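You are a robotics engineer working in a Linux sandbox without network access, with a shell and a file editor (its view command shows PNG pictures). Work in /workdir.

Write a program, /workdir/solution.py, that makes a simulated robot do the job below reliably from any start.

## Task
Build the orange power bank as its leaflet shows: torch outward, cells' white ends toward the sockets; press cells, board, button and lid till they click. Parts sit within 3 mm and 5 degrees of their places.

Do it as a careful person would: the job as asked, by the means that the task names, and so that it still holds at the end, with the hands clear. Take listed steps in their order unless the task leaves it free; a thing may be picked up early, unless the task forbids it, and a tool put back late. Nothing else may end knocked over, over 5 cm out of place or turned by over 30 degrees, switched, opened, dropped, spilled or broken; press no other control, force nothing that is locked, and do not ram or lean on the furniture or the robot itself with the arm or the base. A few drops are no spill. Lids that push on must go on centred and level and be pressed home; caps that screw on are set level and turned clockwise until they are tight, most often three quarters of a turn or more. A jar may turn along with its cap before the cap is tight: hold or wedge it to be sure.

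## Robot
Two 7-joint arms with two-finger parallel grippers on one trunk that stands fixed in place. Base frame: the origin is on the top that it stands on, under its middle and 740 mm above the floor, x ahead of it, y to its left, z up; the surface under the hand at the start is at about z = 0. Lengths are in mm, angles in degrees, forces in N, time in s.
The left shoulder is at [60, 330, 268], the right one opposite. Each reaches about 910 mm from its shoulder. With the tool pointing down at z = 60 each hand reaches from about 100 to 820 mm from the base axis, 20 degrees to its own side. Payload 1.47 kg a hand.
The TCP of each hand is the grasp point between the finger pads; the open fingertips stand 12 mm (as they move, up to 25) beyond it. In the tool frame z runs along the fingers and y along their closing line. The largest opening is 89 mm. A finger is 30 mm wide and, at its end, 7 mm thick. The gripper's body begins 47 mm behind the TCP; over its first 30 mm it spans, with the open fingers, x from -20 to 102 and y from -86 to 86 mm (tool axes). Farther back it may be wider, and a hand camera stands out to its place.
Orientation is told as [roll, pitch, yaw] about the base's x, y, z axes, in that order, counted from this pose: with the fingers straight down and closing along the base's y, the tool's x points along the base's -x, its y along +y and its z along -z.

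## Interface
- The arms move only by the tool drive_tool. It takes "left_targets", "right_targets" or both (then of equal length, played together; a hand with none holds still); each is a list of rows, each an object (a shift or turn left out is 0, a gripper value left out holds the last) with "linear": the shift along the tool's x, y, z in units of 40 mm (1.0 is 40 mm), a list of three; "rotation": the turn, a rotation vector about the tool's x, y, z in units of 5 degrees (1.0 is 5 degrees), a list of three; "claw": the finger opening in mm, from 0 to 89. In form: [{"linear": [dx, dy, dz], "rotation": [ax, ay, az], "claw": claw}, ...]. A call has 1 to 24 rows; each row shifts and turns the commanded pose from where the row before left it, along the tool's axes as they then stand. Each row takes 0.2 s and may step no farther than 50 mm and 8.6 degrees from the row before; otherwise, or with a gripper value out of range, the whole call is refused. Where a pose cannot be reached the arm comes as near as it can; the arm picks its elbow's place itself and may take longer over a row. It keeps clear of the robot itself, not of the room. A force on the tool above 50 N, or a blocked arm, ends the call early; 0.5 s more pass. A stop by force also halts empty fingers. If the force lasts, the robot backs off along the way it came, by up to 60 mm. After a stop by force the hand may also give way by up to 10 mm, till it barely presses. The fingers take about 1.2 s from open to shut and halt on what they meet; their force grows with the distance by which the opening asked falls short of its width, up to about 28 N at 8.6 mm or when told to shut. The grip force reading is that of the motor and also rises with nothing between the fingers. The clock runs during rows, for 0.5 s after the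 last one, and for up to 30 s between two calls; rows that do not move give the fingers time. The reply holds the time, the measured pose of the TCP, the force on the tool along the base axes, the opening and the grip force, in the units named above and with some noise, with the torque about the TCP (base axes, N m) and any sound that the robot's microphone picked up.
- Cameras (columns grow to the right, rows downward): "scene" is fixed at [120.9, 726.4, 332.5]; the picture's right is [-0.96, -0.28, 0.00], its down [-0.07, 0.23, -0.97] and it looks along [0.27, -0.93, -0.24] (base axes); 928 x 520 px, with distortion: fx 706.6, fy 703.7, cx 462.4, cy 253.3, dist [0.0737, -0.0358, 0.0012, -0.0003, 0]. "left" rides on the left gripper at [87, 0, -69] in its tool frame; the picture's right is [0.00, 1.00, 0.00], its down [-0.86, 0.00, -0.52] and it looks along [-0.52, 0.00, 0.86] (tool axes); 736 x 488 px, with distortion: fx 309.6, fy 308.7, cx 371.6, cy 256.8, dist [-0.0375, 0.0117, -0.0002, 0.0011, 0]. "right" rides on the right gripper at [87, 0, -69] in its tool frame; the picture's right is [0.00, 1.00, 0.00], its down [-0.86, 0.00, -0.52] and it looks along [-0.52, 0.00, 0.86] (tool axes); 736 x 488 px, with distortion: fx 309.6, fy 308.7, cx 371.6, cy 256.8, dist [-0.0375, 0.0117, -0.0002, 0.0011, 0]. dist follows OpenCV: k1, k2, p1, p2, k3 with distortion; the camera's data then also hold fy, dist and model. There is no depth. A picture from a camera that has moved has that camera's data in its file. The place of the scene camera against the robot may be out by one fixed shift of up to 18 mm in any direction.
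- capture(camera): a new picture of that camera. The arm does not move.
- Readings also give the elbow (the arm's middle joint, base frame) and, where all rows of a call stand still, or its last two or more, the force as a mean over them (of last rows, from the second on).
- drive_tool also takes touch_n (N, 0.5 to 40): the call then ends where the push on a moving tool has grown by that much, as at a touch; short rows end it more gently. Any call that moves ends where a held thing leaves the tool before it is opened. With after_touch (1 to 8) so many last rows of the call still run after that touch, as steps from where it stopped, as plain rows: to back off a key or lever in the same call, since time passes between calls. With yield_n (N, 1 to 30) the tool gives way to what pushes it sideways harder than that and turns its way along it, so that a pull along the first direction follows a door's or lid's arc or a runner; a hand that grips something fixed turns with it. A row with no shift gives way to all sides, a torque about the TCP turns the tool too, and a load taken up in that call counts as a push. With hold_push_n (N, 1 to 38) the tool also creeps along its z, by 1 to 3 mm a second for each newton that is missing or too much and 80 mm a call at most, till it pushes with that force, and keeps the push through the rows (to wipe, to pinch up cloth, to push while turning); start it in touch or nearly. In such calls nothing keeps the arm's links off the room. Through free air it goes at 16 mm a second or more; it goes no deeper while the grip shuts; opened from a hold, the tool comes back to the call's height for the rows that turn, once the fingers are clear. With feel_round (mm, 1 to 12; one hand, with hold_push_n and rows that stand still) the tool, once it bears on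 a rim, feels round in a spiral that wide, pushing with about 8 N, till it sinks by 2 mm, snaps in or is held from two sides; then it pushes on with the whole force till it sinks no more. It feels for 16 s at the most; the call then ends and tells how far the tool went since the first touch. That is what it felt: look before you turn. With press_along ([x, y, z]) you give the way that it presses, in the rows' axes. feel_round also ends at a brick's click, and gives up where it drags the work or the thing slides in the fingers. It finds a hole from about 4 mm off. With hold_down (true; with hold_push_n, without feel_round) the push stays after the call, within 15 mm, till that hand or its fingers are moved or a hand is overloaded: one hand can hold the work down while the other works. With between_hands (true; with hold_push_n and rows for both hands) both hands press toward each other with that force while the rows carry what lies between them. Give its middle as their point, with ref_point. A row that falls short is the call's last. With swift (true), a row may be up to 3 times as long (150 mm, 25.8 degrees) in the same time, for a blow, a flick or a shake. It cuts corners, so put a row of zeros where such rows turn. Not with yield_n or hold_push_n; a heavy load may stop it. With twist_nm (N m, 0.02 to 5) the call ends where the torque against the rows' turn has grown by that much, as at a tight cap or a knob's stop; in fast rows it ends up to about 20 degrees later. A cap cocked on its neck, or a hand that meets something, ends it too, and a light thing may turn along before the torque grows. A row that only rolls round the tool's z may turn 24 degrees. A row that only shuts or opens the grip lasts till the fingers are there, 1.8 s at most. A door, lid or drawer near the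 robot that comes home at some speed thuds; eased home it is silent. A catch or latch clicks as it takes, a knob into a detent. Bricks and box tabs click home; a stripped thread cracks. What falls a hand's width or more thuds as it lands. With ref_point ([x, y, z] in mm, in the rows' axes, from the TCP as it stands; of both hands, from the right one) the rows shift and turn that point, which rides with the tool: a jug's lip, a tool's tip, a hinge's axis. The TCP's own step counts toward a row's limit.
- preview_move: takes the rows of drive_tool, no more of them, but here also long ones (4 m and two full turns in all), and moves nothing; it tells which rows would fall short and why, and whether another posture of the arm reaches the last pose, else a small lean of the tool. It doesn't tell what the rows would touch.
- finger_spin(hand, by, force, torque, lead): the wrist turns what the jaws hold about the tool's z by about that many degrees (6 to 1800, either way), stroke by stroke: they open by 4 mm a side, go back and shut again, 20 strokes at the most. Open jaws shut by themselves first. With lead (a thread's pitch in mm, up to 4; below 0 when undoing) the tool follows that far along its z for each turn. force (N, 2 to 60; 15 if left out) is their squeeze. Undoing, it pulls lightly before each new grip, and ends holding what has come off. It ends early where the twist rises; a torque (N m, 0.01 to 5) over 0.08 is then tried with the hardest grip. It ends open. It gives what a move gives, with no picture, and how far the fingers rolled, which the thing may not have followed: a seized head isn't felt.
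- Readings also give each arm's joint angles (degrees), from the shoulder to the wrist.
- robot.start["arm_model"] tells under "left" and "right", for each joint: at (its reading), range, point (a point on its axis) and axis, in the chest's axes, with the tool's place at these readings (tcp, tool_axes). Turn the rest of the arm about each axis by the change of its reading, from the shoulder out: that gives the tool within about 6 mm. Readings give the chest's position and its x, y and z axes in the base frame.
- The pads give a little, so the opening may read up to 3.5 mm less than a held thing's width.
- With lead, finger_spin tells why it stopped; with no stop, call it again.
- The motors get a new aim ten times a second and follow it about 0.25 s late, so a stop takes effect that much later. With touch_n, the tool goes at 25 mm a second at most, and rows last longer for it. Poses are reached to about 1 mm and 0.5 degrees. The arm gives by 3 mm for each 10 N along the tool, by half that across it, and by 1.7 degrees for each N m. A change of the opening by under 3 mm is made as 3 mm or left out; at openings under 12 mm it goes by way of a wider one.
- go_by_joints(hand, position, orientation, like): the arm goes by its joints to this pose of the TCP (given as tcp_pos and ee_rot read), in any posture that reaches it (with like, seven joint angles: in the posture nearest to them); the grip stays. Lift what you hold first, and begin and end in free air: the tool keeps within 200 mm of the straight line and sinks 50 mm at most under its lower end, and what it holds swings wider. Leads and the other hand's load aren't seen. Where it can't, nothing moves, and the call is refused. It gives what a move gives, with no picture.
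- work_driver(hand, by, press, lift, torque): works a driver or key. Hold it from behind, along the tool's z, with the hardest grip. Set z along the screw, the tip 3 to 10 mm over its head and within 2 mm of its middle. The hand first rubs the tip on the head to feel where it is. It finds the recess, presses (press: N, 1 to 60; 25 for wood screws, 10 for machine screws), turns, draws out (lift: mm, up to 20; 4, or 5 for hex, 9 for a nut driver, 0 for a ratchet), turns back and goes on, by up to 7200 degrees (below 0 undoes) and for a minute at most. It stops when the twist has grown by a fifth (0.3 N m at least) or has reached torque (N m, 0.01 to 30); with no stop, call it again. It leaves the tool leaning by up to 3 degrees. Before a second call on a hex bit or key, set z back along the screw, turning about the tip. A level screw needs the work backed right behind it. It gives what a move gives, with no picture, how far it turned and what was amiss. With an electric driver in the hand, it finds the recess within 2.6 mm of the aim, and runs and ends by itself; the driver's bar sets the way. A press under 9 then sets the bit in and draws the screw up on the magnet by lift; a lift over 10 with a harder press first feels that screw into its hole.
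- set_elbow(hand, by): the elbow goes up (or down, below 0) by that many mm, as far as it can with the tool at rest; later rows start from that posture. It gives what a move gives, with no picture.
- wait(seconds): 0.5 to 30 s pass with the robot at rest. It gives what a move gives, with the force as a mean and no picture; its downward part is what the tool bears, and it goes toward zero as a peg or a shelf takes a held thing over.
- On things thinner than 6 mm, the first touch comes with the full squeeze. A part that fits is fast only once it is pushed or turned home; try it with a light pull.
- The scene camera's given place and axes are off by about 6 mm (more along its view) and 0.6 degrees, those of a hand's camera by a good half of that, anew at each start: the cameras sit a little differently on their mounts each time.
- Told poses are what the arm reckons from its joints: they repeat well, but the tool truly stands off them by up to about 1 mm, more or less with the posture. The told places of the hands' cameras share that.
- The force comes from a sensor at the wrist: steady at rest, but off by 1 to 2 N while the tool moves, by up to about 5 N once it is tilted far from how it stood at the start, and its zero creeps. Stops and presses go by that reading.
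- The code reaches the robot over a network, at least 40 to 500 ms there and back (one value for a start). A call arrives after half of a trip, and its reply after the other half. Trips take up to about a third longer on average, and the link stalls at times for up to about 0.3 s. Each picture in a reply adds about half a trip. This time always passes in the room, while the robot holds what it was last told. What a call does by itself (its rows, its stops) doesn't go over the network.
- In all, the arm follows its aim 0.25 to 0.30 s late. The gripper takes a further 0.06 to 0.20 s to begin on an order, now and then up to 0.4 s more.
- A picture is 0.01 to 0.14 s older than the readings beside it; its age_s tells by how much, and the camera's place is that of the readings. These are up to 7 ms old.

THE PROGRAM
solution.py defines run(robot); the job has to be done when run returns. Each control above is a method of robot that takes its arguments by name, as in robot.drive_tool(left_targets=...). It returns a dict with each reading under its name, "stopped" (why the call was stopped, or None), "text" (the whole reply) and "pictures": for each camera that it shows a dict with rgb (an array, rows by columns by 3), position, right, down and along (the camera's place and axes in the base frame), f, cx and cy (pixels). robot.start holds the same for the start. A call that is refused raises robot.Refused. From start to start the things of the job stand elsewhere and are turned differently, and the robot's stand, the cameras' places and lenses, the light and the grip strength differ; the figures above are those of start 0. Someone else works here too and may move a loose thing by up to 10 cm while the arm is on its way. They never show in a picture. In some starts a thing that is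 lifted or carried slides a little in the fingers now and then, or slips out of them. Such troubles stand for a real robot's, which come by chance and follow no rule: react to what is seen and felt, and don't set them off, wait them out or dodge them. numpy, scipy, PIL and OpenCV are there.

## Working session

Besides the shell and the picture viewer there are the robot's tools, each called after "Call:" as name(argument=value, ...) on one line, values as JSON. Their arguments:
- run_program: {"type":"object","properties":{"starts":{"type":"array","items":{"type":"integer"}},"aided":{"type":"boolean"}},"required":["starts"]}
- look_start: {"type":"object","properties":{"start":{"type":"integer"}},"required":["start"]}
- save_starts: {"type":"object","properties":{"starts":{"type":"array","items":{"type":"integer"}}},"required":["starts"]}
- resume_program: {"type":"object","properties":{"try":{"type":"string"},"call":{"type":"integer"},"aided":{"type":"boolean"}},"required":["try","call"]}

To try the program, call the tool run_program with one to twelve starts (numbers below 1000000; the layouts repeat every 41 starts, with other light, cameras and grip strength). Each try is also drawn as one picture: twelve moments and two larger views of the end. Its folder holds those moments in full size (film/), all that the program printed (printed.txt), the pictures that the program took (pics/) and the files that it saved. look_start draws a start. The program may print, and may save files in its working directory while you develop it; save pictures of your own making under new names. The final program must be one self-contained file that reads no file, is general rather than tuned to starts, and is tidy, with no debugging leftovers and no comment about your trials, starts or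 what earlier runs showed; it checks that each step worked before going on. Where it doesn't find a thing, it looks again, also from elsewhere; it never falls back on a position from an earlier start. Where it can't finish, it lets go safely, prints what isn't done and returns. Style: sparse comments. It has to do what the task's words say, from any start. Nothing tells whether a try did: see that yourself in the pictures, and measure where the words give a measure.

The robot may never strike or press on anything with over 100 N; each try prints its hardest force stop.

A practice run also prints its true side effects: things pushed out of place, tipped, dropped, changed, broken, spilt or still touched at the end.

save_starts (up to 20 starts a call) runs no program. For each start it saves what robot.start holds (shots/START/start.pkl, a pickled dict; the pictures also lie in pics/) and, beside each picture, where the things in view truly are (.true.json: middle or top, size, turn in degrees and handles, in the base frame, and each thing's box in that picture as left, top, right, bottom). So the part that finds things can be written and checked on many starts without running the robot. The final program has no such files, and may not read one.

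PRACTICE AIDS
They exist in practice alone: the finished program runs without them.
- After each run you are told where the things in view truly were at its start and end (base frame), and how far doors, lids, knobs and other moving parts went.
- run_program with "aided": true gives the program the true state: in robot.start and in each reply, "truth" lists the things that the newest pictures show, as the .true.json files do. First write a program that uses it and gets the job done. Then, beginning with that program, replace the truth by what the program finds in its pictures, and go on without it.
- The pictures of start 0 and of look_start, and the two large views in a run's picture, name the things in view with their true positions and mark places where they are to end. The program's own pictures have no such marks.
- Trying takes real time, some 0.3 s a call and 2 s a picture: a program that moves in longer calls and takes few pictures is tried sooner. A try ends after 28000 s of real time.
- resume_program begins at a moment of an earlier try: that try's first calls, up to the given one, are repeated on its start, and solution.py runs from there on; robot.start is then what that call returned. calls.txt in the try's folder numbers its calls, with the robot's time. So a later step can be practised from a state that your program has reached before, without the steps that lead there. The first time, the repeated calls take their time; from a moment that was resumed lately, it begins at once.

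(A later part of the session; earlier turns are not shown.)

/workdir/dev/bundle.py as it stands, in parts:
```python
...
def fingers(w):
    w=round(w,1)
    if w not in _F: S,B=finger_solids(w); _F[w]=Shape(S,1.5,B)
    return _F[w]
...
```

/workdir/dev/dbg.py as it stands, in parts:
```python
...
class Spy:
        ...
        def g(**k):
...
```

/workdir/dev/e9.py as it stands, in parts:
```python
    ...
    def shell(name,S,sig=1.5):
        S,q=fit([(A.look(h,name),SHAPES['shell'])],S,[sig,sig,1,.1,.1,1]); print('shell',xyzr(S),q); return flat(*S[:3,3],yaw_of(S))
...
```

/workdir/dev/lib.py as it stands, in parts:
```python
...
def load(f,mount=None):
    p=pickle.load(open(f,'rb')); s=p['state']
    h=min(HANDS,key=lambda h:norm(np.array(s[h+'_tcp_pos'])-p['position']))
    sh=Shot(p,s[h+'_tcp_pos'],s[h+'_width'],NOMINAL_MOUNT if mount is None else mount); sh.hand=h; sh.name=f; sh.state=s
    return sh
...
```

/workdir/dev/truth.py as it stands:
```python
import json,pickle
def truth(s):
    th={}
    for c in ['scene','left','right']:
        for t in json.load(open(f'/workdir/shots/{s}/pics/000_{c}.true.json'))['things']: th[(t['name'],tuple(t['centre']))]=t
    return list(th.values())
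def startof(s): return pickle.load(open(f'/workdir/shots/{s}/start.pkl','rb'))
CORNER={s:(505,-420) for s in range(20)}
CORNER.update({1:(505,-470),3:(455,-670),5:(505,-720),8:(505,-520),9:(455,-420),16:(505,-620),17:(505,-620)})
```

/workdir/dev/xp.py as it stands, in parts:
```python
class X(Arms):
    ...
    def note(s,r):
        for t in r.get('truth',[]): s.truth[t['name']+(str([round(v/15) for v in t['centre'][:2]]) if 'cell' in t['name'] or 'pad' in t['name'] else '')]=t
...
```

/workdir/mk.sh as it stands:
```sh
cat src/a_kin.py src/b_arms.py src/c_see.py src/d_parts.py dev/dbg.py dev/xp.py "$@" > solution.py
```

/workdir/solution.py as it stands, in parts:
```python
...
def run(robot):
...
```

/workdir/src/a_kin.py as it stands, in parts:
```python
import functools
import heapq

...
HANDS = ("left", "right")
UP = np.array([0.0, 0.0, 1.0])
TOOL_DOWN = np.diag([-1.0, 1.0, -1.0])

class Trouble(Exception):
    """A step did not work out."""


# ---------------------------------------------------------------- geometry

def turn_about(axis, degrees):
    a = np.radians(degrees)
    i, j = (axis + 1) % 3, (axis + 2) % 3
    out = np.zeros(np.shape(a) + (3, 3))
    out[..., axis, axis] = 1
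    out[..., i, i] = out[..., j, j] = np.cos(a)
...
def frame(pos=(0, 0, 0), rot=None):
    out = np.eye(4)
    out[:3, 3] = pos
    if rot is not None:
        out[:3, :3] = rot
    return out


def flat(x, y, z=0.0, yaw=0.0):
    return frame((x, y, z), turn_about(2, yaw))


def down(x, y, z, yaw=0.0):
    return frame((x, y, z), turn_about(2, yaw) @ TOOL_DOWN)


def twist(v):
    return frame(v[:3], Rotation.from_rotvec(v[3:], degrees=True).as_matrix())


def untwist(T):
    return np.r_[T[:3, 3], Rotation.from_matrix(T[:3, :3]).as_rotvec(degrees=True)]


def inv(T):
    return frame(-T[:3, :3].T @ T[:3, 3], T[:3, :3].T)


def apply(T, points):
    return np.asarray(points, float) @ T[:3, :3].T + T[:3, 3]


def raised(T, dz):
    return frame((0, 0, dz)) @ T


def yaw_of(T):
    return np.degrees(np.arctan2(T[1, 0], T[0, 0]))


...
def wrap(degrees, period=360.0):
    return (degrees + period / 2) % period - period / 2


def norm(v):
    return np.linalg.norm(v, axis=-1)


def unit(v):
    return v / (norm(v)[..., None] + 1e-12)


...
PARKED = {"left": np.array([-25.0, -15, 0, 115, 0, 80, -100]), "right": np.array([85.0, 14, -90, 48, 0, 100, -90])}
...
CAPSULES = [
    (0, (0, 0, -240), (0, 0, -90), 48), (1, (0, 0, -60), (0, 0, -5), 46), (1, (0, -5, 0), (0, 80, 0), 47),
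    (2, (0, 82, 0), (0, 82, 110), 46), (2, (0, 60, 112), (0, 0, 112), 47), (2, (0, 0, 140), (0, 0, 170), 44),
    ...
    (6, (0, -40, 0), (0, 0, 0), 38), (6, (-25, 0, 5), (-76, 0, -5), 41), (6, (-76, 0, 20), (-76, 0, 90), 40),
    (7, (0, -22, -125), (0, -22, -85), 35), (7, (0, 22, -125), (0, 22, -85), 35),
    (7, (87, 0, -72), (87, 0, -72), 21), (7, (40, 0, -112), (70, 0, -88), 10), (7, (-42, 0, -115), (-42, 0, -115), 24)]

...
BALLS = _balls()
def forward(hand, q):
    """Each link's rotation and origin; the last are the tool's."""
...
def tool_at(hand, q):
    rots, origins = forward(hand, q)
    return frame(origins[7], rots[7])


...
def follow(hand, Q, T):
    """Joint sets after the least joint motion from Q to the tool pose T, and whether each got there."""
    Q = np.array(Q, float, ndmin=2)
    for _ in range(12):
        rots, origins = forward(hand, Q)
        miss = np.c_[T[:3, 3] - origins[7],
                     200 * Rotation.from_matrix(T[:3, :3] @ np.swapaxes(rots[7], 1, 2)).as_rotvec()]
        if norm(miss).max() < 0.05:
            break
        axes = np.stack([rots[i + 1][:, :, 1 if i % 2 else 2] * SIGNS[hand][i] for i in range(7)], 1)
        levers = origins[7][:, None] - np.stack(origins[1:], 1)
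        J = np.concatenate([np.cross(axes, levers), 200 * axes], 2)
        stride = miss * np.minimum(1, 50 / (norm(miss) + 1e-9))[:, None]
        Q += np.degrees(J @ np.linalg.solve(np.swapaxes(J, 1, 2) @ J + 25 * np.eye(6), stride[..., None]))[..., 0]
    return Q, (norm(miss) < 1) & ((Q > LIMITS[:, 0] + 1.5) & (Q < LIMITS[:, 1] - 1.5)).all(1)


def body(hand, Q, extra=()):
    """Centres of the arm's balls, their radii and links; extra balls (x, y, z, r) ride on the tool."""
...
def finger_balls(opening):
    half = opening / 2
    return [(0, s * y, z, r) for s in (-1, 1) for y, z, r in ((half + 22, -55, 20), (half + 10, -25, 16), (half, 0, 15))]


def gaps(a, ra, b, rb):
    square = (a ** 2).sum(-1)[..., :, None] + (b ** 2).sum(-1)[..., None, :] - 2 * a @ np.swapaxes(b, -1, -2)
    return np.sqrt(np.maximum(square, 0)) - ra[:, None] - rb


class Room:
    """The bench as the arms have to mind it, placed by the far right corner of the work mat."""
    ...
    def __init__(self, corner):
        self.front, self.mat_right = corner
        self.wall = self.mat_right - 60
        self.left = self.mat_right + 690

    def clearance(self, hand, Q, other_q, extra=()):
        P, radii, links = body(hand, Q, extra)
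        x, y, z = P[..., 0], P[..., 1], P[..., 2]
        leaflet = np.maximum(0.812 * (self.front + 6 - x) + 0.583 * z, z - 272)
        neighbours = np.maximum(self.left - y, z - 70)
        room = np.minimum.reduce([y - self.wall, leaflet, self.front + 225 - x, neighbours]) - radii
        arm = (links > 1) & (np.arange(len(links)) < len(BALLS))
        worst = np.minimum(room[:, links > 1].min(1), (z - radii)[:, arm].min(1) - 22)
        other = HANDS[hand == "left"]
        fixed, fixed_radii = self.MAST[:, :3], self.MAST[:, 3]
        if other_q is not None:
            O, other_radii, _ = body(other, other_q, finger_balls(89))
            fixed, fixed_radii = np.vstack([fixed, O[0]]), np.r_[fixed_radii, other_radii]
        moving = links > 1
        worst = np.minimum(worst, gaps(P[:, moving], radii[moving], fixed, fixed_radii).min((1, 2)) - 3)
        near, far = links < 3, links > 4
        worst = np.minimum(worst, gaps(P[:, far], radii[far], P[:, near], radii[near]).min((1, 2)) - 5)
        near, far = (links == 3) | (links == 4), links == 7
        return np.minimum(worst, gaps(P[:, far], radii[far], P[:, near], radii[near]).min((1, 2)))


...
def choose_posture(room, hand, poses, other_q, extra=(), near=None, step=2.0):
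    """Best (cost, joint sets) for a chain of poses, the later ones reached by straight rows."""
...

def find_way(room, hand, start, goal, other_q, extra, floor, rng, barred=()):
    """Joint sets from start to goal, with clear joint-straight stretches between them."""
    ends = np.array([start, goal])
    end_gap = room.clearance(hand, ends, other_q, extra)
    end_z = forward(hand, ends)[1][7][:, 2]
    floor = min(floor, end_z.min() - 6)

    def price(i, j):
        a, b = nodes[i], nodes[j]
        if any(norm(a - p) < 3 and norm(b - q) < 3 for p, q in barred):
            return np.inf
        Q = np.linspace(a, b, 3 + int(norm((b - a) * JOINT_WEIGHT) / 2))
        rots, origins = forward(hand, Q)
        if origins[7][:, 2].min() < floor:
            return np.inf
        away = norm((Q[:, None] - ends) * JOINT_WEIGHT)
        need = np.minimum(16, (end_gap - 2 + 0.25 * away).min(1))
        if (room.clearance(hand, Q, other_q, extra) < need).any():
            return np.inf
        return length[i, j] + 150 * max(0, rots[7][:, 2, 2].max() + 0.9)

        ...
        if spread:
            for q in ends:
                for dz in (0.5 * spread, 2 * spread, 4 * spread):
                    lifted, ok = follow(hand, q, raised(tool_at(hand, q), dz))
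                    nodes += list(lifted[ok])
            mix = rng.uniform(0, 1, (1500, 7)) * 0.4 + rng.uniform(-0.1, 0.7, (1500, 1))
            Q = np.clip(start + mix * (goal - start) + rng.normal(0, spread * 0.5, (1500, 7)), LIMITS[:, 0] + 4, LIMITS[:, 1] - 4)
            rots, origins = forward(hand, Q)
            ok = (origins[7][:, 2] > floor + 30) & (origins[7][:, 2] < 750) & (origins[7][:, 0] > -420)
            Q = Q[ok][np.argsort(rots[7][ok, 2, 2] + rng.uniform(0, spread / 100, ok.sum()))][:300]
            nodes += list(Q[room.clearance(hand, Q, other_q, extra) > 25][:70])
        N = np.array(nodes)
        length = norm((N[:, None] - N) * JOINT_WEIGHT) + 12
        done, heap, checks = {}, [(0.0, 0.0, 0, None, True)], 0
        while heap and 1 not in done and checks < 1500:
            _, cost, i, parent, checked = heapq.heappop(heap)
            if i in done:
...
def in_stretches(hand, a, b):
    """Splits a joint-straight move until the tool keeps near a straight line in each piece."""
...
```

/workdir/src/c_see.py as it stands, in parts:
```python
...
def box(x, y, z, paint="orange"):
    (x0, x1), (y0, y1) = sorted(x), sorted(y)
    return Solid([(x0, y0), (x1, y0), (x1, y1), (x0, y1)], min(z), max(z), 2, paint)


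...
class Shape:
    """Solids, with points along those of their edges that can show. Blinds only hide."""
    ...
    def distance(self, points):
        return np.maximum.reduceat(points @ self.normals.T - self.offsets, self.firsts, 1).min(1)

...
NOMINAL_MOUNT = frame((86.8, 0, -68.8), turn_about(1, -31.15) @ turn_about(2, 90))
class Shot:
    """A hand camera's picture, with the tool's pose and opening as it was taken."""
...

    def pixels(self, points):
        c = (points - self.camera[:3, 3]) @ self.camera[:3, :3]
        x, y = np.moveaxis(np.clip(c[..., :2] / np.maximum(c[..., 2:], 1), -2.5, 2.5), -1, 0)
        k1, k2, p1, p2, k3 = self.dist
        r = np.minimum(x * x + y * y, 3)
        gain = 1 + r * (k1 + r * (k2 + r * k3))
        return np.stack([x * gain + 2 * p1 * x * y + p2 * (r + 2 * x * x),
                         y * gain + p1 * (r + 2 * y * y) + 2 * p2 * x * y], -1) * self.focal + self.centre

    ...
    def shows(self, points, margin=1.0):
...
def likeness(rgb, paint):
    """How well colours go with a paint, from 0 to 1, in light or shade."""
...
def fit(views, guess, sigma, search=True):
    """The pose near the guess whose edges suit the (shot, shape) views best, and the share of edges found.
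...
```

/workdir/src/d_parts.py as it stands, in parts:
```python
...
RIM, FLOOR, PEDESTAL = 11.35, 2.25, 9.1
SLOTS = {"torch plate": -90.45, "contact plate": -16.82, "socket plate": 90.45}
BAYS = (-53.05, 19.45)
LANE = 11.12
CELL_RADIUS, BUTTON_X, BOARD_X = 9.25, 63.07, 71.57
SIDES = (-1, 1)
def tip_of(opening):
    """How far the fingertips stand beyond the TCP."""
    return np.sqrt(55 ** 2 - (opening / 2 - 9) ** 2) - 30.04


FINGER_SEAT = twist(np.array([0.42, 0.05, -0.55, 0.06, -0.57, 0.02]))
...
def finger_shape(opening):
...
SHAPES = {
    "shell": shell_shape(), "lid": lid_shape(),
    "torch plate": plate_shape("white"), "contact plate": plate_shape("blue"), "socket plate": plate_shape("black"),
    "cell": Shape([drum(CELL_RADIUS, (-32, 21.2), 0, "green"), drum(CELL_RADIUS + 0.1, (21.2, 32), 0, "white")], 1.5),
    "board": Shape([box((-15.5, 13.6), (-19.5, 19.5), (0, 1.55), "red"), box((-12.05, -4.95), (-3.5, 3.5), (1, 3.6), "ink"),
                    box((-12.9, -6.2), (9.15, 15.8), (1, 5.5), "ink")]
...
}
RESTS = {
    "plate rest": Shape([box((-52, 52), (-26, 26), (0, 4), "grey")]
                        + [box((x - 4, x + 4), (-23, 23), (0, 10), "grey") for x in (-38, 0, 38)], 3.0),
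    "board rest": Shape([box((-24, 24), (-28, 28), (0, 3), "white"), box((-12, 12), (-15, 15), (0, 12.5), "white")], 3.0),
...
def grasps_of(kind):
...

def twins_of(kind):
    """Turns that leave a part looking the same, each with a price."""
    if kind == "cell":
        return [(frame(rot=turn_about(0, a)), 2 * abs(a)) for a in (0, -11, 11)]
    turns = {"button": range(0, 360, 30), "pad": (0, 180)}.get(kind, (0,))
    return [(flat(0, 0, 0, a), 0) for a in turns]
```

```bash
cd /workdir; python3 - <<'E'
s=open('src/a_kin.py').read()
s=s.replace('''    (0, (0, 0, -240), (0, 0, -90), 48), (1,''','''    (0, (0, 0, -240), (0, 0, -130), 57), (0, (0, 0, -100), (0, 0, -90), 50), (1,''')
s=s.replace('''    (7, (0, -22, -125), (0, -22, -85), 35), (7, (0, 22, -125), (0, 22, -85), 35),
''','''    (7, (0, -22, -125), (0, -22, -85), 35), (7, (0, 22, -125), (0, 22, -85), 35), (7, (0, -48, -75), (0, 48, -75), 22),
''')
s=s.replace('''    return [(0, s * y, z, r) for s in (-1, 1) for y, z, r in ((half + 22, -55, 20), (half + 10, -25, 16), (half, 0, 15))]
''','''    balls = ((0, half + 22, -55, 20), (0, half + 10, -25, 17), (0, half + 4, -2, 12), (-9, half + 2, 17, 7), (9, half + 2, 17, 7))
    return [(x, s * y, z, r) for s in (-1, 1) for x, y, z, r in balls]
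''')
s=s.replace("self.wall = self.mat_right - 60","self.wall = self.mat_right - 73")
s=s.replace("leaflet = np.maximum(0.812 * (self.front + 6 - x) + 0.583 * z, z - 272)","leaflet = np.maximum(0.812 * (self.front + 18 - x) + 0.583 * z, z - 266)")
s=s.replace('''self.front + 225 - x, neighbours]) - radii
''','''self.front + 230 - x, neighbours]) - radii - 14 * (links < 6)
''')
s=s.replace('''        worst = np.minimum(worst, gaps(P[:, moving], radii[moving], fixed, fixed_radii).min((1, 2)) - 3)
''','''        radii = radii + 7 * (links < 7) * moving
        worst = np.minimum(worst, gaps(P[:, moving], radii[moving], fixed, fixed_radii).min((1, 2)) - 2)
''')
s=s.replace("gaps(P[:, far], radii[far], P[:, near], radii[near]).min((1, 2)) - 5)","gaps(P[:, far], radii[far], P[:, near], radii[near]).min((1, 2)) - 3)")
s=s.replace("return np.minimum(worst, gaps(P[:, far], radii[far], P[:, near], radii[near]).min((1, 2)))","return np.minimum(worst, gaps(P[:, far], radii[far], P[:, near], radii[near]).min((1, 2)) + 7)")
# floor on the lowest point of fingers and load
s=s.replace('''def find_way(room, hand, start, goal, other_q, extra, floor, rng, barred=()):''','''def lowest(hand, Q, extra):
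    centres, radii, _ = body(hand, Q, extra)
    return (centres[..., 2] - radii)[:, len(BALLS):].min(1)


def find_way(room, hand, start, goal, other_q, extra, rng, barred=()):''')
s=s.replace('''    end_z = forward(hand, ends)[1][7][:, 2]
    floor = min(floor, end_z.min() - 6)
''','''    floor = min(34, lowest(hand, ends, extra).min() - 3)
''')
s=s.replace('''        rots, origins = forward(hand, Q)
        if origins[7][:, 2].min() < floor:
            return np.inf
''','''        if lowest(hand, Q, extra).min() < floor:
            return np.inf
''')
s=s.replace("150 * max(0, rots[7][:, 2, 2].max() + 0.9)","150 * max(0, forward(hand, Q)[0][7][:, 2, 2].max() + 0.9)")
s=s.replace("(origins[7][:, 2] > floor + 30)","(origins[7][:, 2] > 100)")
s=s.replace('''class Trouble(Exception):
    """A step did not work out."""
''','''class Trouble(Exception):
    """A step did not work out."""


class Barred(Trouble):
    """The arm cannot get there in the way that was planned."""


class Slipped(Trouble):
    """What the hand held has left it."""
''')
open('src/a_kin.py','w').write(s)
E
cat > src/b_arms.py <<'E'


# ---------------------------------------------------------------- moving

def other(hand):
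    return HANDS[hand == "left"]


class Arms:
    """Moves one hand at a time and keeps the newest readings."""

    def __init__(self, robot, room):
        self.robot, self.room = robot, room
        self.state = robot.start
        self.rng = np.random.default_rng(0)
        self.aim = {hand: self.pose(hand) for hand in HANDS}
        self.load = None
        self.clicks = 0

    def pose(self, hand):
        rot = Rotation.from_euler("xyz", self.state[hand + "_ee_rot"], degrees=True).as_matrix()
        return frame(self.state[hand + "_tcp_pos"], rot @ TOOL_DOWN)

    def joints(self, hand):
        return np.array(self.state[hand + "_joint angles"], float)

    def width(self, hand):
        return self.state[hand + "_width"]

    def force(self, hand):
        return np.array(self.state[hand + "_ft_force"], float)

    def bulk(self, hand):
        return finger_balls(self.width(hand)) + (self.load.balls() if self.load and self.load.hand == hand else [])

    def read(self, reply):
        self.state = reply
        self.clicks += sum(line.count("snap") + line.count("click") for line in reply["text"].splitlines() if "heard" in line)
        if self.load and self.load.gone(self.width(self.load.hand), reply["text"]):
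            load, self.load = self.load, None
            self.aim[load.hand] = self.pose(load.hand)
            raise Slipped("the %s slipped out of the fingers" % load.thing.kind)

    def drive(self, hand, rows, **options):
        """Plays rows; returns why they were stopped, if they were."""
        for i in range(0, len(rows), 24):
            self.read(self.robot.drive_tool(**{hand + "_targets": rows[i:i + 24]}, **options))
            if self.state["stopped"]:
                self.aim[hand] = self.pose(hand)
                break
            for row in rows[i:i + 24]:
                self.aim[hand] = self.aim[hand] @ twist(np.r_[40 * np.array(row.get("linear", (0, 0, 0))),
                                                              5 * np.array(row.get("rotation", (0, 0, 0)))])
        return self.state["stopped"]

    def rows(self, start, goal, stride):
        shift = goal[:3, 3] - start[:3, 3]
        turn = untwist(inv(start) @ goal)[3:]
        count = max(1, int(np.ceil(max(norm(shift) / stride, norm(turn) / 6))))
        axes = [start[:3, :3] @ twist(np.r_[0, 0, 0, turn * i / count])[:3, :3] for i in range(count)]
        return [{"linear": (shift @ R / count / 40).tolist(), "rotation": (turn / count / 5).tolist()} for R in axes]

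    def line(self, hand, goal, stride=15.0, rest=0, **options):
        return self.drive(hand, self.rows(self.aim[hand], goal, stride) + [{}] * rest, **options)

    def open_line(self, hand, goal):
        """Whether the arm can go straight to this pose, clear of the room and of the robot."""
        start, Q = self.pose(hand), self.joints(hand)
        step = untwist(inv(start) @ goal)
        for part in (0.34, 0.67, 1.0):
            Q, ok = follow(hand, Q, start @ twist(part * step))
            if not ok[0] or self.room.clearance(hand, Q, self.joints(other(hand)), self.bulk(hand))[0] < 1:
                return False
        return "short" not in self.robot.preview_move(**{hand + "_targets": self.rows(self.aim[hand], goal, 15.0)[:24]})["text"]

    def settle(self, hand, goal):
        """Takes out what the joints' friction has left of a sideways error."""
        for _ in range(3):
            error = (goal[:3, 3] - self.pose(hand)[:3, 3]) * [1, 1, 0]
            if norm(error) < 0.28:
                break
            self.line(hand, frame(0.7 * error) @ self.aim[hand], rest=1)

    def claw(self, hand, opening):
        if abs(self.width(hand) - opening) > 1.5:
            self.drive(hand, [{"claw": float(opening)}, {}, {}])

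    def travel(self, hand, goal):
        """Goes to a set of joint angles through free air."""
        barred = []
        for _ in range(6):
            here = self.joints(hand)
            if np.abs(here - goal).max() < 1.5:
                return
            way = find_way(self.room, hand, here, goal, self.joints(other(hand)), self.bulk(hand), self.rng, barred)
            if way is None:
                break
            for a, b in zip(way, way[1:]):
                if not all(self.by_joints(hand, q) for q in in_stretches(hand, a, b)):
                    barred.append((a, b))
                    break
            else:
                return
        raise Barred("no clear way for the %s arm" % hand)

    def by_joints(self, hand, q):
        T = tool_at(hand, q)
        angles = Rotation.from_matrix(T[:3, :3] @ TOOL_DOWN).as_euler("xyz", degrees=True)
        try:
            self.read(self.robot.go_by_joints(hand=hand, position=T[:3, 3].tolist(), orientation=angles.tolist(), like=q.tolist()))
        except self.robot.Refused:
            return False
        self.aim[hand] = self.pose(hand) if self.state["stopped"] else T
        return not self.state["stopped"] and np.abs(self.joints(hand) - q).max() < 15


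E
python3 - <<'E'
s=open('/workdir/src/d_parts.py').read()
s=s.replace('''}
RESTS = {
''','')
s=s.replace('''def twins_of(kind):''','''def twins_of(kind):''')
open('/workdir/src/d_parts.py','w').write(s)
E
export OMP_NUM_THREADS=1 OPENBLAS_NUM_THREADS=1; (python3 dev/reach.py 2 3 5 8 9  > /tmp/a.txt &  python3 dev/reach.py 11 13 15 16 17 19 > /tmp/b.txt; wait); cat /tmp/a.txt /tmp/b.txt
```

```text
2 tor:L3 con:L3 soc:RELAY-l1 pad:L41*18 pad:R67 cel:L12 cel:L29 cel:L12 cel:L11 boa:RELAY-l0 but:RELAY-l0 lid:L19 5s
3 tor:R82 con:R47 soc:R24 pad:R56*18 pad:R74 cel:R106*13 cel:R107*13 cel:R78*13 cel:R95*13 boa:R29 but:R28 lid:R42 7s
5 tor:R12 con:R25 soc:R73*18 pad:R33 pad:R33 cel:R49 cel:R95 cel:R39 cel:R40 boa:R41 but:R41 lid:R24*18 7s
8 tor:L27*18 con:R59 soc:R48 pad:R65 pad:R64 cel:L21 cel:L21 cel:R16 cel:L21 boa:R44 but:L21 lid:L70 9s
9 tor:L16 con:L43*18 soc:L87*47 pad:L4 pad:L43*18 cel:L12 cel:L6 cel:L11 cel:L29 boa:L52 but:L33 lid:L1 5s
11 tor:L2 con:L9 soc:L20*18 pad:R18 pad:R21 cel:L1 cel:L8 cel:L2 cel:L6 boa:L2 but:RELAY-l122 lid:L3 4s
13 tor:L1 con:L2 soc:L2 pad:L20*18 pad:R33 cel:L18 cel:RELAY-r59 cel:L8 boa:L1 but:R29 lid:L2 5s
15 tor:L7 con:L3 soc:L113*47 pad:L41*18 pad:R71 cel:L17 cel:L10 cel:L23 cel:L9 boa:L71 but:L149 lid:L4 5s
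16 tor:R59*18 con:R48 soc:R40 pad:R11 pad:R25 cel:R32 cel:R78*13 cel:R57*13 cel:R12 boa:R40 but:R12 lid:R161*48 6s
17 tor:R42 con:R39 soc:R42*18 pad:R7 pad:R86*18 cel:R14 cel:R10 cel:R6 cel:R63*13 boa:R27 but:R32 lid:R17 4s
19 tor:L6 con:L2 soc:L60 pad:L36*18 pad:R69 cel:L25 cel:L20 cel:L26 cel:L20 boa:RELAY-l0 but:RELAY-l0 lid:L32 8s
```

```bash
cd /workdir; python3 - <<'E'
s=open('src/c_see.py').read()
s=s.replace('''    def pixels(self, points):''','''    def among(self, things):
        shot = copy.copy(self)
        shot.blinds = self.blinds + [(thing.shape, thing.pose) for thing in things]
        return shot

    def pixels(self, points):''')
open('src/c_see.py','w').write(s)
s=open('src/a_kin.py').read()
s=s.replace("import functools\n","import copy\nimport functools\n")
open('src/a_kin.py','w').write(s)
s=open('src/d_parts.py').read()
s=s.replace('''    "plate rest": Shape(''','''    "cell rest": Shape([box((-30, 30), (-75, 75), (0, 4), "white")], 3.0),
    "plate rest": Shape(''')
s+='''

class Thing:
    def __init__(self, kind, pose):
        self.kind, self.pose, self.shape = kind, pose, SHAPES[kind]


class Load:
    """A part in a hand; the offset is its pose in the tool's frame."""

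    def __init__(self, hand, thing, grasp, offset, width):
        self.hand, self.thing, self.grasp, self.offset, self.width = hand, thing, grasp, offset, width

    def balls(self):
        corners = self.thing.shape.corners
        low, high = corners.min(0), corners.max(0)
        spots = [(x, y, low[2] + 4) for x in np.linspace(low[0] + 4, high[0] - 4, 4) for y in (low[1] + 4, high[1] - 4)]
        return [(*p, 5) for p in apply(self.offset, spots)]

    def gone(self, width, text):
        return width < self.width - min(4, 0.5 * self.width) or "left the" in text


STEPS = ([(kind, flat(x, 0, FLOOR)) for kind, x in SLOTS.items()]
         + [("cell", flat(x, s * LANE, FLOOR + CELL_RADIUS + 0.2)) for x in BAYS for s in SIDES]
         + [("board", flat(BOARD_X, 0, PEDESTAL)), ("button", flat(BUTTON_X, 0, PEDESTAL + 3.6))]
         + [("pad", flat(x, 0, FLOOR + 2 * CELL_RADIUS + 0.2)) for x in BAYS] + [("lid", flat(0, 0, RIM))])
RESTING = {"cell": CELL_RADIUS}
PRESS_SPOTS = {"cell": [(0, 0, CELL_RADIUS)], "board": [(0, 0, 8.2)], "button": [(0, 0, 13.5)], "lid": [(0, 0, 15)]}
'''
open('src/d_parts.py','w').write(s)
E
cat > src/f_job.py <<'E'


# ---------------------------------------------------------------- the job

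HOVER = 42.0
Reach = collections.namedtuple("Reach", "cost pose posture opening lift")
NO_REACH = Reach(np.inf, None, None, None, None)
Plan = collections.namedtuple("Plan", "cost hand thing grasp pick put")


def finger_room(tool, opening, things, heights=(0, 5, 10, 16)):
    """The least gap that the fingers keep to the table and to these things as they come down to a pose."""
    points = apply(tool @ FINGER_SEAT, finger_shape(round(opening)).points[::2])
    gap = points[:, 2].min()
    points = np.vstack([points + h * UP for h in heights])
    for thing in things:
        if norm(thing.pose[:2, 3] - tool[:2, 3]) < 190:
            gap = min(gap, thing.shape.distance(apply(inv(thing.pose), points)).min())
    return gap


def level(pose):
    return flat(*pose[:3, 3], yaw_of(pose))


class Builder(Arms):
    def __init__(self, robot):
        super().__init__(robot, Room(mat_corner(robot.start)))
        self.mount = {}
        self.hand = "left"
        self.shell = None
        self.loose, self.rests, self.fitted = [], [], []
        self.barred = []

    # ------------------------------------------------------------ looking

    def look(self, hand):
        self.read(self.robot.wait(seconds=0.5))
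        picture = self.robot.capture(camera=hand)["pictures"][hand]
        shot = Shot(picture, self.pose(hand)[:3, 3], self.width(hand), self.mount.get(hand, NOMINAL_MOUNT))
        shot.blinds = [(finger_shape(round(shot.opening)), shot.tool @ FINGER_SEAT)]
        return shot

    def calibrate(self, hand):
        """Finds how the camera sits on the hand from where it sees the fingers."""
        views = []
        for opening in (89, 50, 15):
            self.claw(hand, opening)
            shot = self.look(hand)
            shot.camera, shot.blinds = NOMINAL_MOUNT, []
            views.append((shot, finger_shape(shot.opening)))
        seat, _ = fit(views, FINGER_SEAT, [4, 3, 4, 0.4, 0.4, 0.4])
        seat, share = fit(views, seat, [1, 1, 1, 0.3, 0.3, 0.3], False)
        if share < 0.6:
            raise Trouble("the %s camera does not see its fingers" % hand)
        self.mount[hand] = FINGER_SEAT @ inv(seat) @ NOMINAL_MOUNT

    def built(self):
        return [Thing(thing.kind, self.shell.pose @ thing.pose) for thing in self.fitted]

    def around(self, but=None):
        return [thing for thing in self.loose + self.rests + [self.shell] + self.built() if thing is not but]

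    def held(self, shot):
        return [Thing(self.load.thing.kind, shot.tool @ self.load.offset)] if self.load else []

    def side_look(self, hand, shifts):
        """A picture from beside the place where the hand hovers."""
        home = self.aim[hand]
        ahead = unit(np.cross(home[:3, 1], -UP))
        for along, across in shifts:
            goal = frame(along * ahead + across * np.cross(-UP, ahead)) @ home
            if self.open_line(hand, goal):
                self.line(hand, goal, 25)
                shot = self.look(hand)
                self.line(hand, home, 25)
                return [shot]
        return []

    def sight(self, hand, thing):
        """Measures a loose part from the hovering hand."""
        shots = self.side_look(hand, [(-55, 0), (0, 40), (0, -40), (35, 0)]) + [self.look(hand)]
        views = [(shot.among(self.around(thing)), thing.shape) for shot in shots]
        pose, share = fit(views, thing.pose, [3, 3, 1.5, 0.02, 0.02, 0.02 if thing.kind == "button" else 3])
        self.note("sight", thing.kind, thing.pose, pose, share)
        if share < 0.5:
            raise Missing("the %s is not where it was" % thing.kind)
        thing.pose = pose

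    def sight_shell(self, shots, doubt):
        views = [(shot.among(self.built() + self.held(shot)), self.shell.shape) for shot in shots]
        pose, share = fit(views, self.shell.pose, [doubt, doubt, 0.8, 0.1, 0.1, doubt / 2])
        self.note("shell", "", self.shell.pose, pose, share)
        if share < 0.5:
            raise Missing("the shell is not where it was")
        self.shell.pose = level(pose)

    def sight_load(self, shot):
        """Measures how the part sits between the fingers."""
        load = self.load
        guess = shot.tool @ load.offset
        closing = np.abs(load.offset[1, :3])
        sigma = np.r_[1.5 * (1.02 - closing), 2 * (0.02 + closing)]
        pose, share = fit([(shot, load.thing.shape)], guess, sigma)
        self.note("load", load.thing.kind, guess, pose, share)

    # ------------------------------------------------------------ planning

    def is_barred(self, hand, tool):
        return any(h == hand and norm(untwist(inv(T) @ tool)) < 6 for h, T in self.barred)

    def posture(self, hand, tool, opening, near):
        if self.is_barred(hand, tool):
            return np.inf, None
        cost, chain = choose_posture(self.room, hand, [raised(tool, HOVER), tool], PARKED[other(hand)], finger_balls(opening), near, 4.0)
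        return cost, chain and chain[0]

    def reach_part(self, hand, thing, grasp):
        best, things = NO_REACH, self.around(thing)
        for twin, price in twins_of(thing.kind):
            pose = thing.pose @ twin
            tool = pose @ grasp.pose
            gap, opening = max((min(finger_room(tool, w, things), 3) + w / 100, w)
                               for w in (max(grasp.width + slack, 14) for slack in (12, 6)))
            if price < best.cost and gap > 1.2:
                cost, posture = self.posture(hand, tool, opening, self.joints(hand))
                cost += price + 8 * max(0, 3 - gap)
                if cost < best.cost:
                    best = Reach(cost, pose, posture, opening, 0)
        return best

    def reach_place(self, hand, places, hold, width, near):
        """The easiest of some (pose, price) places for a part held with the tool at this pose in its frame."""
        best, opening, things = NO_REACH, max(width + 4.5, 12), [self.shell] + self.built()
        for pose, price in places:
            tool = pose @ hold
            lift = next((h for h in np.arange(0, 13.5, 0.5) if finger_room(raised(tool, h), opening, things, (0, 3)) > 0.3), np.inf)
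            if price + 3 * lift < best.cost:
                cost, posture = self.posture(hand, tool, opening, near)
                if cost + price + 3 * lift < best.cost:
                    best = Reach(cost + price + 3 * lift, pose, posture, opening, lift)
        return best

    def seats(self, kind, seat):
        return [(self.shell.pose @ seat @ twin, price) for twin, price in twins_of(kind)[:1 if kind == "button" else None]]

    def plan(self, things, places, direct=True):
        best = Plan(np.inf, *[None] * 5)
        for grasp in sorted(grasps_of(things[0].kind), key=lambda g: g.price):
            for hand in HANDS:
                price = grasp.price + 15 * (hand != self.hand)
                for thing in things:
                    if price < best.cost and (grasp.direct or not direct):
                        pick = self.reach_part(hand, thing, grasp)
                        if price + pick.cost < best.cost:
                            put = self.reach_place(hand, places, grasp.pose, grasp.width, pick.posture)
                            if price + pick.cost + put.cost < best.cost:
                                best = Plan(price + pick.cost + put.cost, hand, thing, grasp, pick, put)
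        return best

    def free_spots(self, thing, around):
        """Places on the table near a point where the thing would lie well apart from all else."""
        grid = np.array([(x, y) for x in np.arange(200, self.room.front - 90, 25) for y in self.room.mat_right + np.arange(100, 540, 25)])
        things, count = self.around(thing), 0
        for x, y in grid[np.argsort(norm(grid - around))]:
            poses = [flat(x, y, RESTING.get(thing.kind, 0), yaw_of(self.shell.pose) + a) for a in (0, 180, 90, 270)]
            outline = thing.shape.points[::3]
            poses = [T for T in poses if all(t.shape.distance(apply(inv(t.pose) @ T, outline)).min() > 24 for t in things)]
            if poses:
                yield [(T, 0) for T in poses]

    # ------------------------------------------------------------ handling

    def use(self, hand):
        self.travel(other(hand), PARKED[other(hand)])
        self.hand = hand

    def hover(self, hand, posture, tool):
        self.use(hand)
        try:
            self.travel(hand, posture)
            if not self.open_line(hand, tool):
                raise Barred("the %s hand cannot come down there" % hand)
        except Barred:
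            self.barred.append((hand, tool))
            raise
        if hand not in self.mount:
            self.calibrate(hand)

    def take(self, plan):
        hand, thing, grasp = plan.hand, plan.thing, plan.grasp
        thing.pose = plan.pick.pose
        self.hover(hand, plan.pick.posture, thing.pose @ grasp.pose)
        self.claw(hand, plan.pick.opening)
        self.sight(hand, thing)
        goal = thing.pose @ grasp.pose
        self.line(hand, raised(goal, 22))
        if self.line(hand, goal, 4, rest=1, touch_n=5):
            self.line(hand, raised(goal, HOVER))
            raise Missing("the fingers met something on their way to the %s" % thing.kind)
        self.settle(hand, goal)
        offset = inv(self.pose(hand)) @ thing.pose
        offset[1, 3], offset[:3, :3] = inv(grasp.pose)[1, 3], grasp.pose[:3, :3].T
        self.drive(hand, [{"claw": grasp.width - 2 if thing.kind == "pad" else max(grasp.width - 9, 0)}, {}, {}])
        self.note("shut", thing.kind, goal, self.pose(hand), self.width(hand))
        if abs(self.width(hand) - grasp.width + 0.7) > min(2.5, 0.5 * grasp.width):
            self.claw(hand, plan.pick.opening)
            self.line(hand, raised(goal, HOVER))
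            raise Missing("the fingers did not close on the %s" % thing.kind)
        self.loose = [t for t in self.loose if t is not thing]
        self.load = Load(hand, thing, grasp, offset, self.width(hand))
        self.line(hand, raised(goal, HOVER), 6)

    def release(self, opening):
        hand, self.load = self.load.hand, None
        self.drive(hand, [{"claw": float(opening)}, {}, {}])
        self.line(hand, raised(self.aim[hand], 14), 4)
        self.line(hand, raised(self.aim[hand], HOVER - 14))

    def set_down(self, put):
        load = self.load
        goal = put.pose @ inv(load.offset)
        self.hover(load.hand, put.posture, goal)
        self.line(load.hand, raised(goal, 16))
        self.line(load.hand, raised(goal, -2), 2, touch_n=4)
        load.thing.pose = self.pose(load.hand) @ load.offset
        if load.thing is not self.shell:
            self.loose.append(load.thing)
        self.release(max(load.grasp.width + 8, 14))

    def relay(self, things):
        """Brings one of these parts to a spot where it is easier to take."""
        for places in itertools.islice(self.free_spots(things[0], self.shell.pose[:2, 3]), 0, 30, 3):
            plan = self.plan(things, places, direct=False)
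            if plan.hand:
                self.take(plan)
                return self.set_down(plan.put)
        raise Trouble("the %s is out of reach" % things[0].kind)

    def fetch(self, kind, seat):
        for _ in range(3):
            things = [thing for thing in self.loose if thing.kind == kind]
            if not things:
                raise Missing("no %s is to be seen" % kind)
            plan = self.plan(things, self.seats(kind, seat))
            self.note("plan", kind, plan)
            if plan.hand:
                return self.take(plan)
            self.relay(things)
        raise Trouble("the %s cannot be brought to its place" % kind)

    def insert(self, kind, seat):
        load = self.load
        hand = load.hand
        put = self.reach_place(hand, self.seats(kind, seat), inv(load.offset), load.grasp.width, self.joints(hand))
        if put.posture is None:
            raise Trouble("the %s cannot be put in as it is held" % kind)
        seat = inv(self.shell.pose) @ put.pose
        self.hover(hand, put.posture, raised(put.pose @ inv(load.offset), put.lift))
        shots = self.side_look(hand, [(0, 50), (0, -50), (-60, 0)]) if kind == "lid" else []
        shot = self.look(hand)
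        self.sight_load(shot)
        self.sight_shell(shots + [shot], 3)
        for nudge in ((0, 0), (0, 0), (0.5, 1), (-0.5, -1)):
            if kind != "lid":
                self.line(hand, raised(self.shell.pose @ seat @ inv(load.offset), 24 if kind == "cell" else 17))
                self.sight_shell([self.look(hand)], 1)
            goal = self.shell.pose @ seat @ flat(*nudge) @ inv(load.offset)
            entry = max(put.lift, ENTRY.get(kind, RIM - FLOOR)) + 2.5
            if not self.line(hand, raised(goal, entry), 3, rest=1, touch_n=4):
                self.settle(hand, goal)
                self.line(hand, raised(self.aim[hand], (put.lift or -1.5 * (kind != "pad")) - entry), 1.2, touch_n=5)
            self.note("down", kind, goal, self.pose(hand), put.lift)
            if self.pose(hand)[2, 3] < goal[2, 3] + put.lift + 1.3:
                return self.release(put.opening)
            self.line(hand, raised(goal, 17), 4)
        raise Trouble("the %s does not go into its place" % kind)

    def check(self, kind, seat):
        """Looks whether the part sits in its place, and gives its pose in the shell."""
        hand = self.hand
        self.claw(hand, 0 if kind in PRESS_SPOTS else 30)
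        shot = self.look(hand)
        self.fitted.append(Thing(kind, seat))
        try:
            self.sight_shell([shot], 1.5)
        finally:
            self.fitted.pop()
        views = [(shot.among([self.shell] + self.built()), SHAPES[kind])]
        pose, share = fit(views, self.shell.pose @ seat, [1.5, 1.5, 1, 0.02 if kind in ("cell", "button") else 1, 1, 0.02 if kind == "button" else 1.5])
        self.note("check", kind, self.shell.pose @ seat, pose, share)
        self.fitted.append(Thing(kind, seat))

    def press(self, kind, seat):
        hand, clicks = self.hand, self.clicks
        for spot in PRESS_SPOTS[kind]:
            here = self.shell.pose @ seat @ frame(spot)
            yaw = min((0, 180), key=lambda a: norm(untwist(inv(self.aim[hand]) @ here @ down(0, 0, 0, a))[3:]))
            goal = here @ down(0, 0, tip_of(0), yaw)
            self.line(hand, raised(goal, 8))
            self.line(hand, raised(goal, -3), 1.2, touch_n=3)
            self.note("touch", kind, goal, self.pose(hand), self.force(hand))
            for _ in range(14):
                force = self.force(hand)
                if self.clicks > clicks or force[2] > 44:
                    break
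                aside = (goal[:3, 3] - self.pose(hand)[:3, 3] + 0.2 * force) * [1, 1, 0]
                self.line(hand, frame(0.8 * aside - min(2.5, (48 - force[2]) / 3.5) * UP) @ self.aim[hand], 1.3, rest=1)
            self.note("pressed", kind, goal, self.pose(hand), (self.force(hand), self.clicks - clicks))
            self.line(hand, raised(goal, 6), 4)
            self.line(hand, raised(goal, HOVER))
            if self.clicks > clicks:
                return

    def step(self, kind, seat):
        for _ in range(5):
            try:
                if not self.load:
                    self.fetch(kind, seat)
                self.insert(kind, seat)
                self.check(kind, seat)
                if kind in PRESS_SPOTS:
                    self.press(kind, seat)
                return
            except Barred as trouble:
                print(trouble)
            except (Missing, Slipped) as trouble:
                print(trouble)
                self.survey()
        raise Trouble("the %s is not in" % kind)

    def viewpoint(self, x, y, height):
        """Brings a hand's camera over this point of the table."""
        options = []
        for hand in ([self.load.hand] if self.load else HANDS):
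            for yaw, lean in itertools.product((0, 180, 90, -90), (-28, -16)):
                tool = down(0, 0, 0, yaw) @ frame(rot=turn_about(1, -lean))
                camera = tool @ NOMINAL_MOUNT
                tool[:3, 3] = np.array([x, y, 0]) + camera[:3, 2] * height / camera[2, 2] - camera[:3, 3]
                cost, chain = choose_posture(self.room, hand, [tool], PARKED[other(hand)], self.bulk(hand), self.joints(hand), 4.0)
                options.append((cost + 30 * (hand != self.hand) + 30 * (yaw % 180 != 0) + lean, hand, chain))
        for cost, hand, chain in sorted(options, key=lambda option: option[0])[:3]:
            if chain:
                try:
                    self.use(hand)
                    self.travel(hand, chain[0])
                except Barred:
                    continue
                if hand not in self.mount:
                    self.calibrate(hand)
                if not self.load:
                    self.claw(hand, 0)
                return self.look(hand)

    def build(self):
        self.survey()
        for kind, seat in STEPS[len(self.fitted):]:
            self.step(kind, seat)
        self.travel(self.hand, PARKED[self.hand])
E
python3 - <<'E'
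s=open('/workdir/src/a_kin.py').read()
s=s.replace("import copy\nimport functools\nimport heapq\n","import collections\nimport copy\nimport functools\nimport heapq\nimport itertools\n")
s=s.replace('''class Slipped(Trouble):''','''class Missing(Trouble):
    """Things are not where they were last seen."""


class Slipped(Trouble):''')
open('/workdir/src/a_kin.py','w').write(s)
s=open('/workdir/src/d_parts.py').read()
s+='''ENTRY = {"board": 2.5, "button": 0, "pad": 1, "lid": 14.5}
'''
open('/workdir/src/d_parts.py','w').write(s)
E
cat > src/e_find.py <<'E'


# ---------------------------------------------------------------- finding

def on_plane(shot, z, x, y, step):
    """Points of a level grid and the colours seen there."""
    points = np.stack(np.meshgrid(np.arange(*x, step), np.arange(*y, step), [z], indexing="ij"), -1)[:, :, 0]
    seen = shot.shows(points.reshape(-1, 3)).reshape(points.shape[:2])
    return points, shot.colours(shot.pixels(points)) * seen[..., None]


def mat_corner(start):
    """The far right corner of the work mat, as the hands' cameras show it at the start."""
    mat = 0
    for hand in HANDS:
        shot = Shot(start["pictures"][hand], start[hand + "_tcp_pos"], start[hand + "_width"], NOMINAL_MOUNT)
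        points, colours = on_plane(shot, 0, (100, 640), (-1000, 100), 3)
        mat = np.maximum(mat, likeness(colours, "mat"))
    labels, _ = ndimage.label(ndimage.binary_opening(mat > 0.5, iterations=2))
    found = points[(labels > 0) & (np.bincount(labels.ravel())[labels] > 600)]
    if not len(found):
        raise Trouble("the work mat is not to be seen")
    return np.percentile(found[:, 0], 99.5) + 2, np.percentile(found[:, 1], 0.3) - 2
E
cat > dev/mc.py <<'E'
exec(open('/workdir/dev/lib.py').read()); exec(open('/workdir/dev/truth.py').read()); exec(open('/workdir/src/e_find.py').read())
for s in range(20): print(s,np.array(mat_corner(startof(s)))-CORNER[s],end='; ')
E
python3 dev/mc.py
```

```text
0 [14. -3.]; 1 [ 5. -4.]; 2 [8. 0.]; 3 [10. -2.]; 4 [11. -3.]; 5 [2. 3.]; 6 [11. -3.]; 7 [ 2. -6.]; 8 [5.   5.42]; 9 [ 7. -6.]; 10 [17. -3.]; 11 [ 2. -3.]; 12 [14. -3.]; 13 [ 8. -3.]; 14 [8. 0.]; 15 [ 5. -6.]; 16 [11. -1.]; 17 [11.  2.]; 18 [ 8. -3.]; 19 [ 5. -6.]; 
```

```bash
cd /workdir; python3 - <<'E'
s=open('src/e_find.py').read()
s=s.replace('''def mat_corner(start):
    """The far right corner of the work mat, as the hands' cameras show it at the start."""
    mat = 0
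    for hand in HANDS:
        shot = Shot(start["pictures"][hand], start[hand + "_tcp_pos"], start[hand + "_width"], NOMINAL_MOUNT)
''','''def mat_corner(shots):
    """The far right corner of the work mat."""
    mat = 0
    for shot in shots:
''')
s=s.replace("99.5) + 2, np.percentile(found[:, 1], 0.3) - 2","99.5), np.percentile(found[:, 1], 0.3)")
open('src/e_find.py','w').write(s)
s=open('src/f_job.py').read()
s=s.replace('''        super().__init__(robot, Room(mat_corner(robot.start)))
''','''        start = robot.start
        shots = [Shot(start["pictures"][h], start[h + "_tcp_pos"], start[h + "_width"], NOMINAL_MOUNT) for h in HANDS]
        super().__init__(robot, Room(np.array(mat_corner(shots)) - [6, 0]))
''')
open('src/f_job.py','w').write(s)
E
cat > dev/dev.py <<'E'
import pickle, time, traceback
np.set_printoptions(precision=2,suppress=True,linewidth=200)
SKIP=('left_','right_','clock','chest','left joints','right joints','hardest','stops so','taken')
class Spy:
    def __init__(s,r): s.r=r; s.start=r.start; s.Refused=r.Refused; s.n=0; s.out=open('log.txt','w'); s.truth=r.start.get('truth',[])
    def __getattr__(s,n):
        f=getattr(s.r,n)
        def g(**k):
            try: o=f(**k)
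            except s.Refused as e:
                s.out.write(f'REFUSED {n} {k} {e}\n'); raise
            s.n+=1
            if n=='capture': s.truth=o.get('truth',[])
            h=k.get('hand') or ('left' if 'left_targets' in k else 'right' if 'right_targets' in k else None)
            extra=[l for l in o['text'].split('\n') if not l.startswith(SKIP)]
            line=f"#{s.n} {n} {h} {({a:b for a,b in k.items() if 'targets' not in a and a not in ('hand','position','orientation','like')})}"
            if h and 'clock' in o and n!='preview_move': line+=f" t={o['clock']} p={o[h+'_tcp_pos']} r={o[h+'_ee_rot']} F={o[h+'_ft_force']} w={o[h+'_width']} g={o[h+'_grasp_force']} q={o[h+'_joint angles']}"
            if 'like' in k: line+=f" dq={np.abs(np.array(k['like'])-o[h+'_joint angles']).max():.1f}"
            line+=f' {extra}' if extra else ''
            s.out.write(line+'\n'); s.out.flush()
            odd=[e for e in extra if not any(w in e for w in ('as much as was asked','every row is in reach','heard: snap'))]
            if odd and n!='capture': s.out.write(f'ODD #{s.n} {n} {h} {odd}\n')
            return o
        return g
NAMES={'bank shell':'shell','bank lid':'lid','torch plate':'torch plate','contact plate':'contact plate','socket plate':'socket plate','battery cell':'cell','red power board':'board','push button':'button','grey foam pad':'pad','cell rest':'cell rest','plate rest':'plate rest','board rest':'board rest','pad rest':'pad rest'}
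def true_things(truth):
    out=[]
    for t in truth:
        k=[v for n,v in NAMES.items() if n in t['name']]
        if k: out.append((Thing(k[0],flat(*t['centre'][:2],t['centre'][2]+.25 if k[0]=='cell' else t['foot_top_z'][0],t['yaw'])),t['tilt']))
    return out
class Dev(Builder):
    def __init__(s,robot):
        super().__init__(Spy(robot)); s.meta={}; s.t0=time.time()
    def say(s,*a):
        s.robot.out.write('>> #%d '%s.robot.n+' '.join(str(x) for x in a)+'\n'); s.robot.out.flush()
    def look(s,hand):
        sh=super().look(hand); sh.n=s.robot.n
        s.meta[s.robot.n]=dict(hand=hand,tcp=s.pose(hand)[:3,3],opening=s.width(hand),mount=s.mount.get(hand),truth=s.robot.truth,
            things=[(t.kind,t.pose) for t in (s.around() if s.shell else [])],load=s.load and (s.load.thing.kind,s.load.offset),fits=[])
        return sh
    def note(s,what,kind,a=None,b=None,c=None):
        if what=='plan':
            s.say(what,kind,*((a.hand,'cost %.0f price %.0f'%(a.cost,a.grasp.price),a.thing.pose[:2,3],'lift',a.put.lift) if a.hand else ('none',))); return
        if not isinstance(a,np.ndarray): s.say(what,kind,a,b,c); return
        tr=''
        if what in('sight','shell','load','check'):
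            s.meta[max(s.meta)]['fits'].append((what,kind or 'shell',a,b))
            T=[t for t in true_things(s.robot.truth) if t[0].kind==(kind or 'shell')]
            if T:
                t,tilt=min(T,key=lambda t:norm(t[0].pose[:3,3]-b[:3,3])); tr='| true-fit %s %.0f tilt %s'%((t.pose[:3,3]-b[:3,3]).round(1),wrap(yaw_of(t.pose)-yaw_of(b)),tilt)
        s.say(what,kind,untwist(inv(a)@b),np.round(c,2) if isinstance(c,float) else c,tr)
    def step(s,kind,seat):
        pickle.dump((s.mount,s.hand,[[(t.kind,t.pose) for t in L] for L in (s.loose,s.rests,s.fitted,[s.shell])],(s.room.front,s.room.mat_right)),open('state%d.pkl'%len(s.fitted),'wb'))
        s.say('==== STEP',len(s.fitted),kind,'real %.0fs'%(time.time()-s.t0)); super().step(kind,seat)
    def restore(s,f):
        s.mount,s.hand,L,c=pickle.load(open(f,'rb')); s.loose,s.rests,s.fitted,(s.shell,)=[[Thing(*t) for t in l] for l in L]; s.room=Room(c)
    def finish(s):
        pickle.dump(s.meta,open('meta.pkl','wb'))
class Aided(Dev):
    def survey(s):
        found=[]
        for y in (150,430):
            s.viewpoint(270,s.room.mat_right+y,340); found+=[t for t,_ in true_things(s.robot.truth)]
        if s.shell is None: found+=[t for t,_ in true_things(s.robot.start['truth'])]
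        new=[]
        for t in found:
            if not any(t.kind==u.kind and norm(t.pose[:2,3]-u.pose[:2,3])<12 for u in new): new.append(t)
        s.shell=[t for t in new if t.kind=='shell'][0]
        new=[t for t in new if t.pose[2,3]<60 and not any(t.kind==u.kind and norm(t.pose[:2,3]-u.pose[:2,3])<8 for u in s.built())]
        s.rests=[t for t in new if 'rest' in t.kind]; s.loose=[t for t in new if 'rest' not in t.kind and t.kind!='shell']
def attempt(B,state=None):
    try:
        if state:
            B.restore(state)
            for kind,seat in STEPS[len(B.fitted):]: B.step(kind,seat)
            B.travel(B.hand,PARKED[B.hand])
        else: B.build()
        print('DONE')
    except Trouble as e: print('TROUBLE',e)
    except Exception: print(traceback.format_exc()[-900:])
    finally: B.finish()
E
cat > mk.sh <<'E'
cat src/a_kin.py src/b_arms.py src/c_see.py src/d_parts.py src/e_find.py src/f_job.py dev/dev.py > solution.py
printf 'def run(robot):\n    %s\n' "$1" >> solution.py
python3 -m py_compile solution.py
E
sh mk.sh 'attempt(Aided(robot))'
```

```text
(no output)
```

Call:
run_program(starts=[4], aided=true)

```text
start 4: the program ran to its end; ended at 824 s after 580 calls; force stops 0; side effects: pb lid is still touched; picture: runs/019_start4/film.png
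truly, at the start (base frame, mm): orange bank shell middle [328.0, -119.0, 6.0], turned -89.0 degrees; white torch plate middle [192.0, -199.0, 15.0], turned -87.0 degrees; blue contact plate middle [194.0, -237.0, 15.0], turned -87.0 degrees; black socket plate middle [196.0, -275.0, 15.0], turned -87.0 degrees; grey foam pad middle [408.0, -188.0, 15.0], turned -86.0 degrees; grey foam pad middle [470.0, -184.0, 15.0], turned -86.0 degrees; green battery cell middle [334.0, 22.0, 13.0], turned 128.0 degrees; green battery cell middle [153.0, -58.0, 9.0], turned -143.0 degrees; green battery cell middle [245.0, -129.0, 9.0], turned 59.0 degrees; green battery cell middle [169.0, 106.0, 9.0], turned -1.0 degrees; red power board middle [292.0, -309.0, 17.0], turned -63.0 degrees; yellow push button middle [130.0, -222.0, 7.0], turned 35.0 degrees; orange bank lid middle [455.0, 23.0, 7.0], turned -93.0 degrees; white cell rest middle [333.0, 42.0, 3.0], turned -87.0 degrees; foam pad rest middle [439.0, -186.0, 7.0], turned -86.0 degrees; leaflet middle [619.0, -130.0, 133.0], turned -90.0 degrees
truly, at the end (base frame, mm): orange bank shell middle [328.0, -117.0, 6.0], turned -88.0 degrees; white torch plate middle [325.0, -27.0, 14.0], turned -88.0 degrees; grey foam pad middle [470.0, -185.0, 15.0], turned -86.0 degrees; red power board middle [331.0, -188.0, 14.0], turned -89.0 degrees; orange bank lid middle [326.0, -117.0, 35.0], turned -88.0 degrees; foam pad rest middle [439.0, -186.0, 7.0], turned -86.0 degrees; white cell rest middle [333.0, 42.0, 3.0], turned -87.0 degrees; grey plate rest middle [194.0, -237.0, 5.0], turned -87.0 degrees; power board rest middle [291.0, -308.0, 7.0], turned -63.0 degrees; leaflet middle [619.0, -130.0, 133.0], turned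 -90.0 degrees
the shell is not where it was
TROUBLE the lid does not go into its place
```

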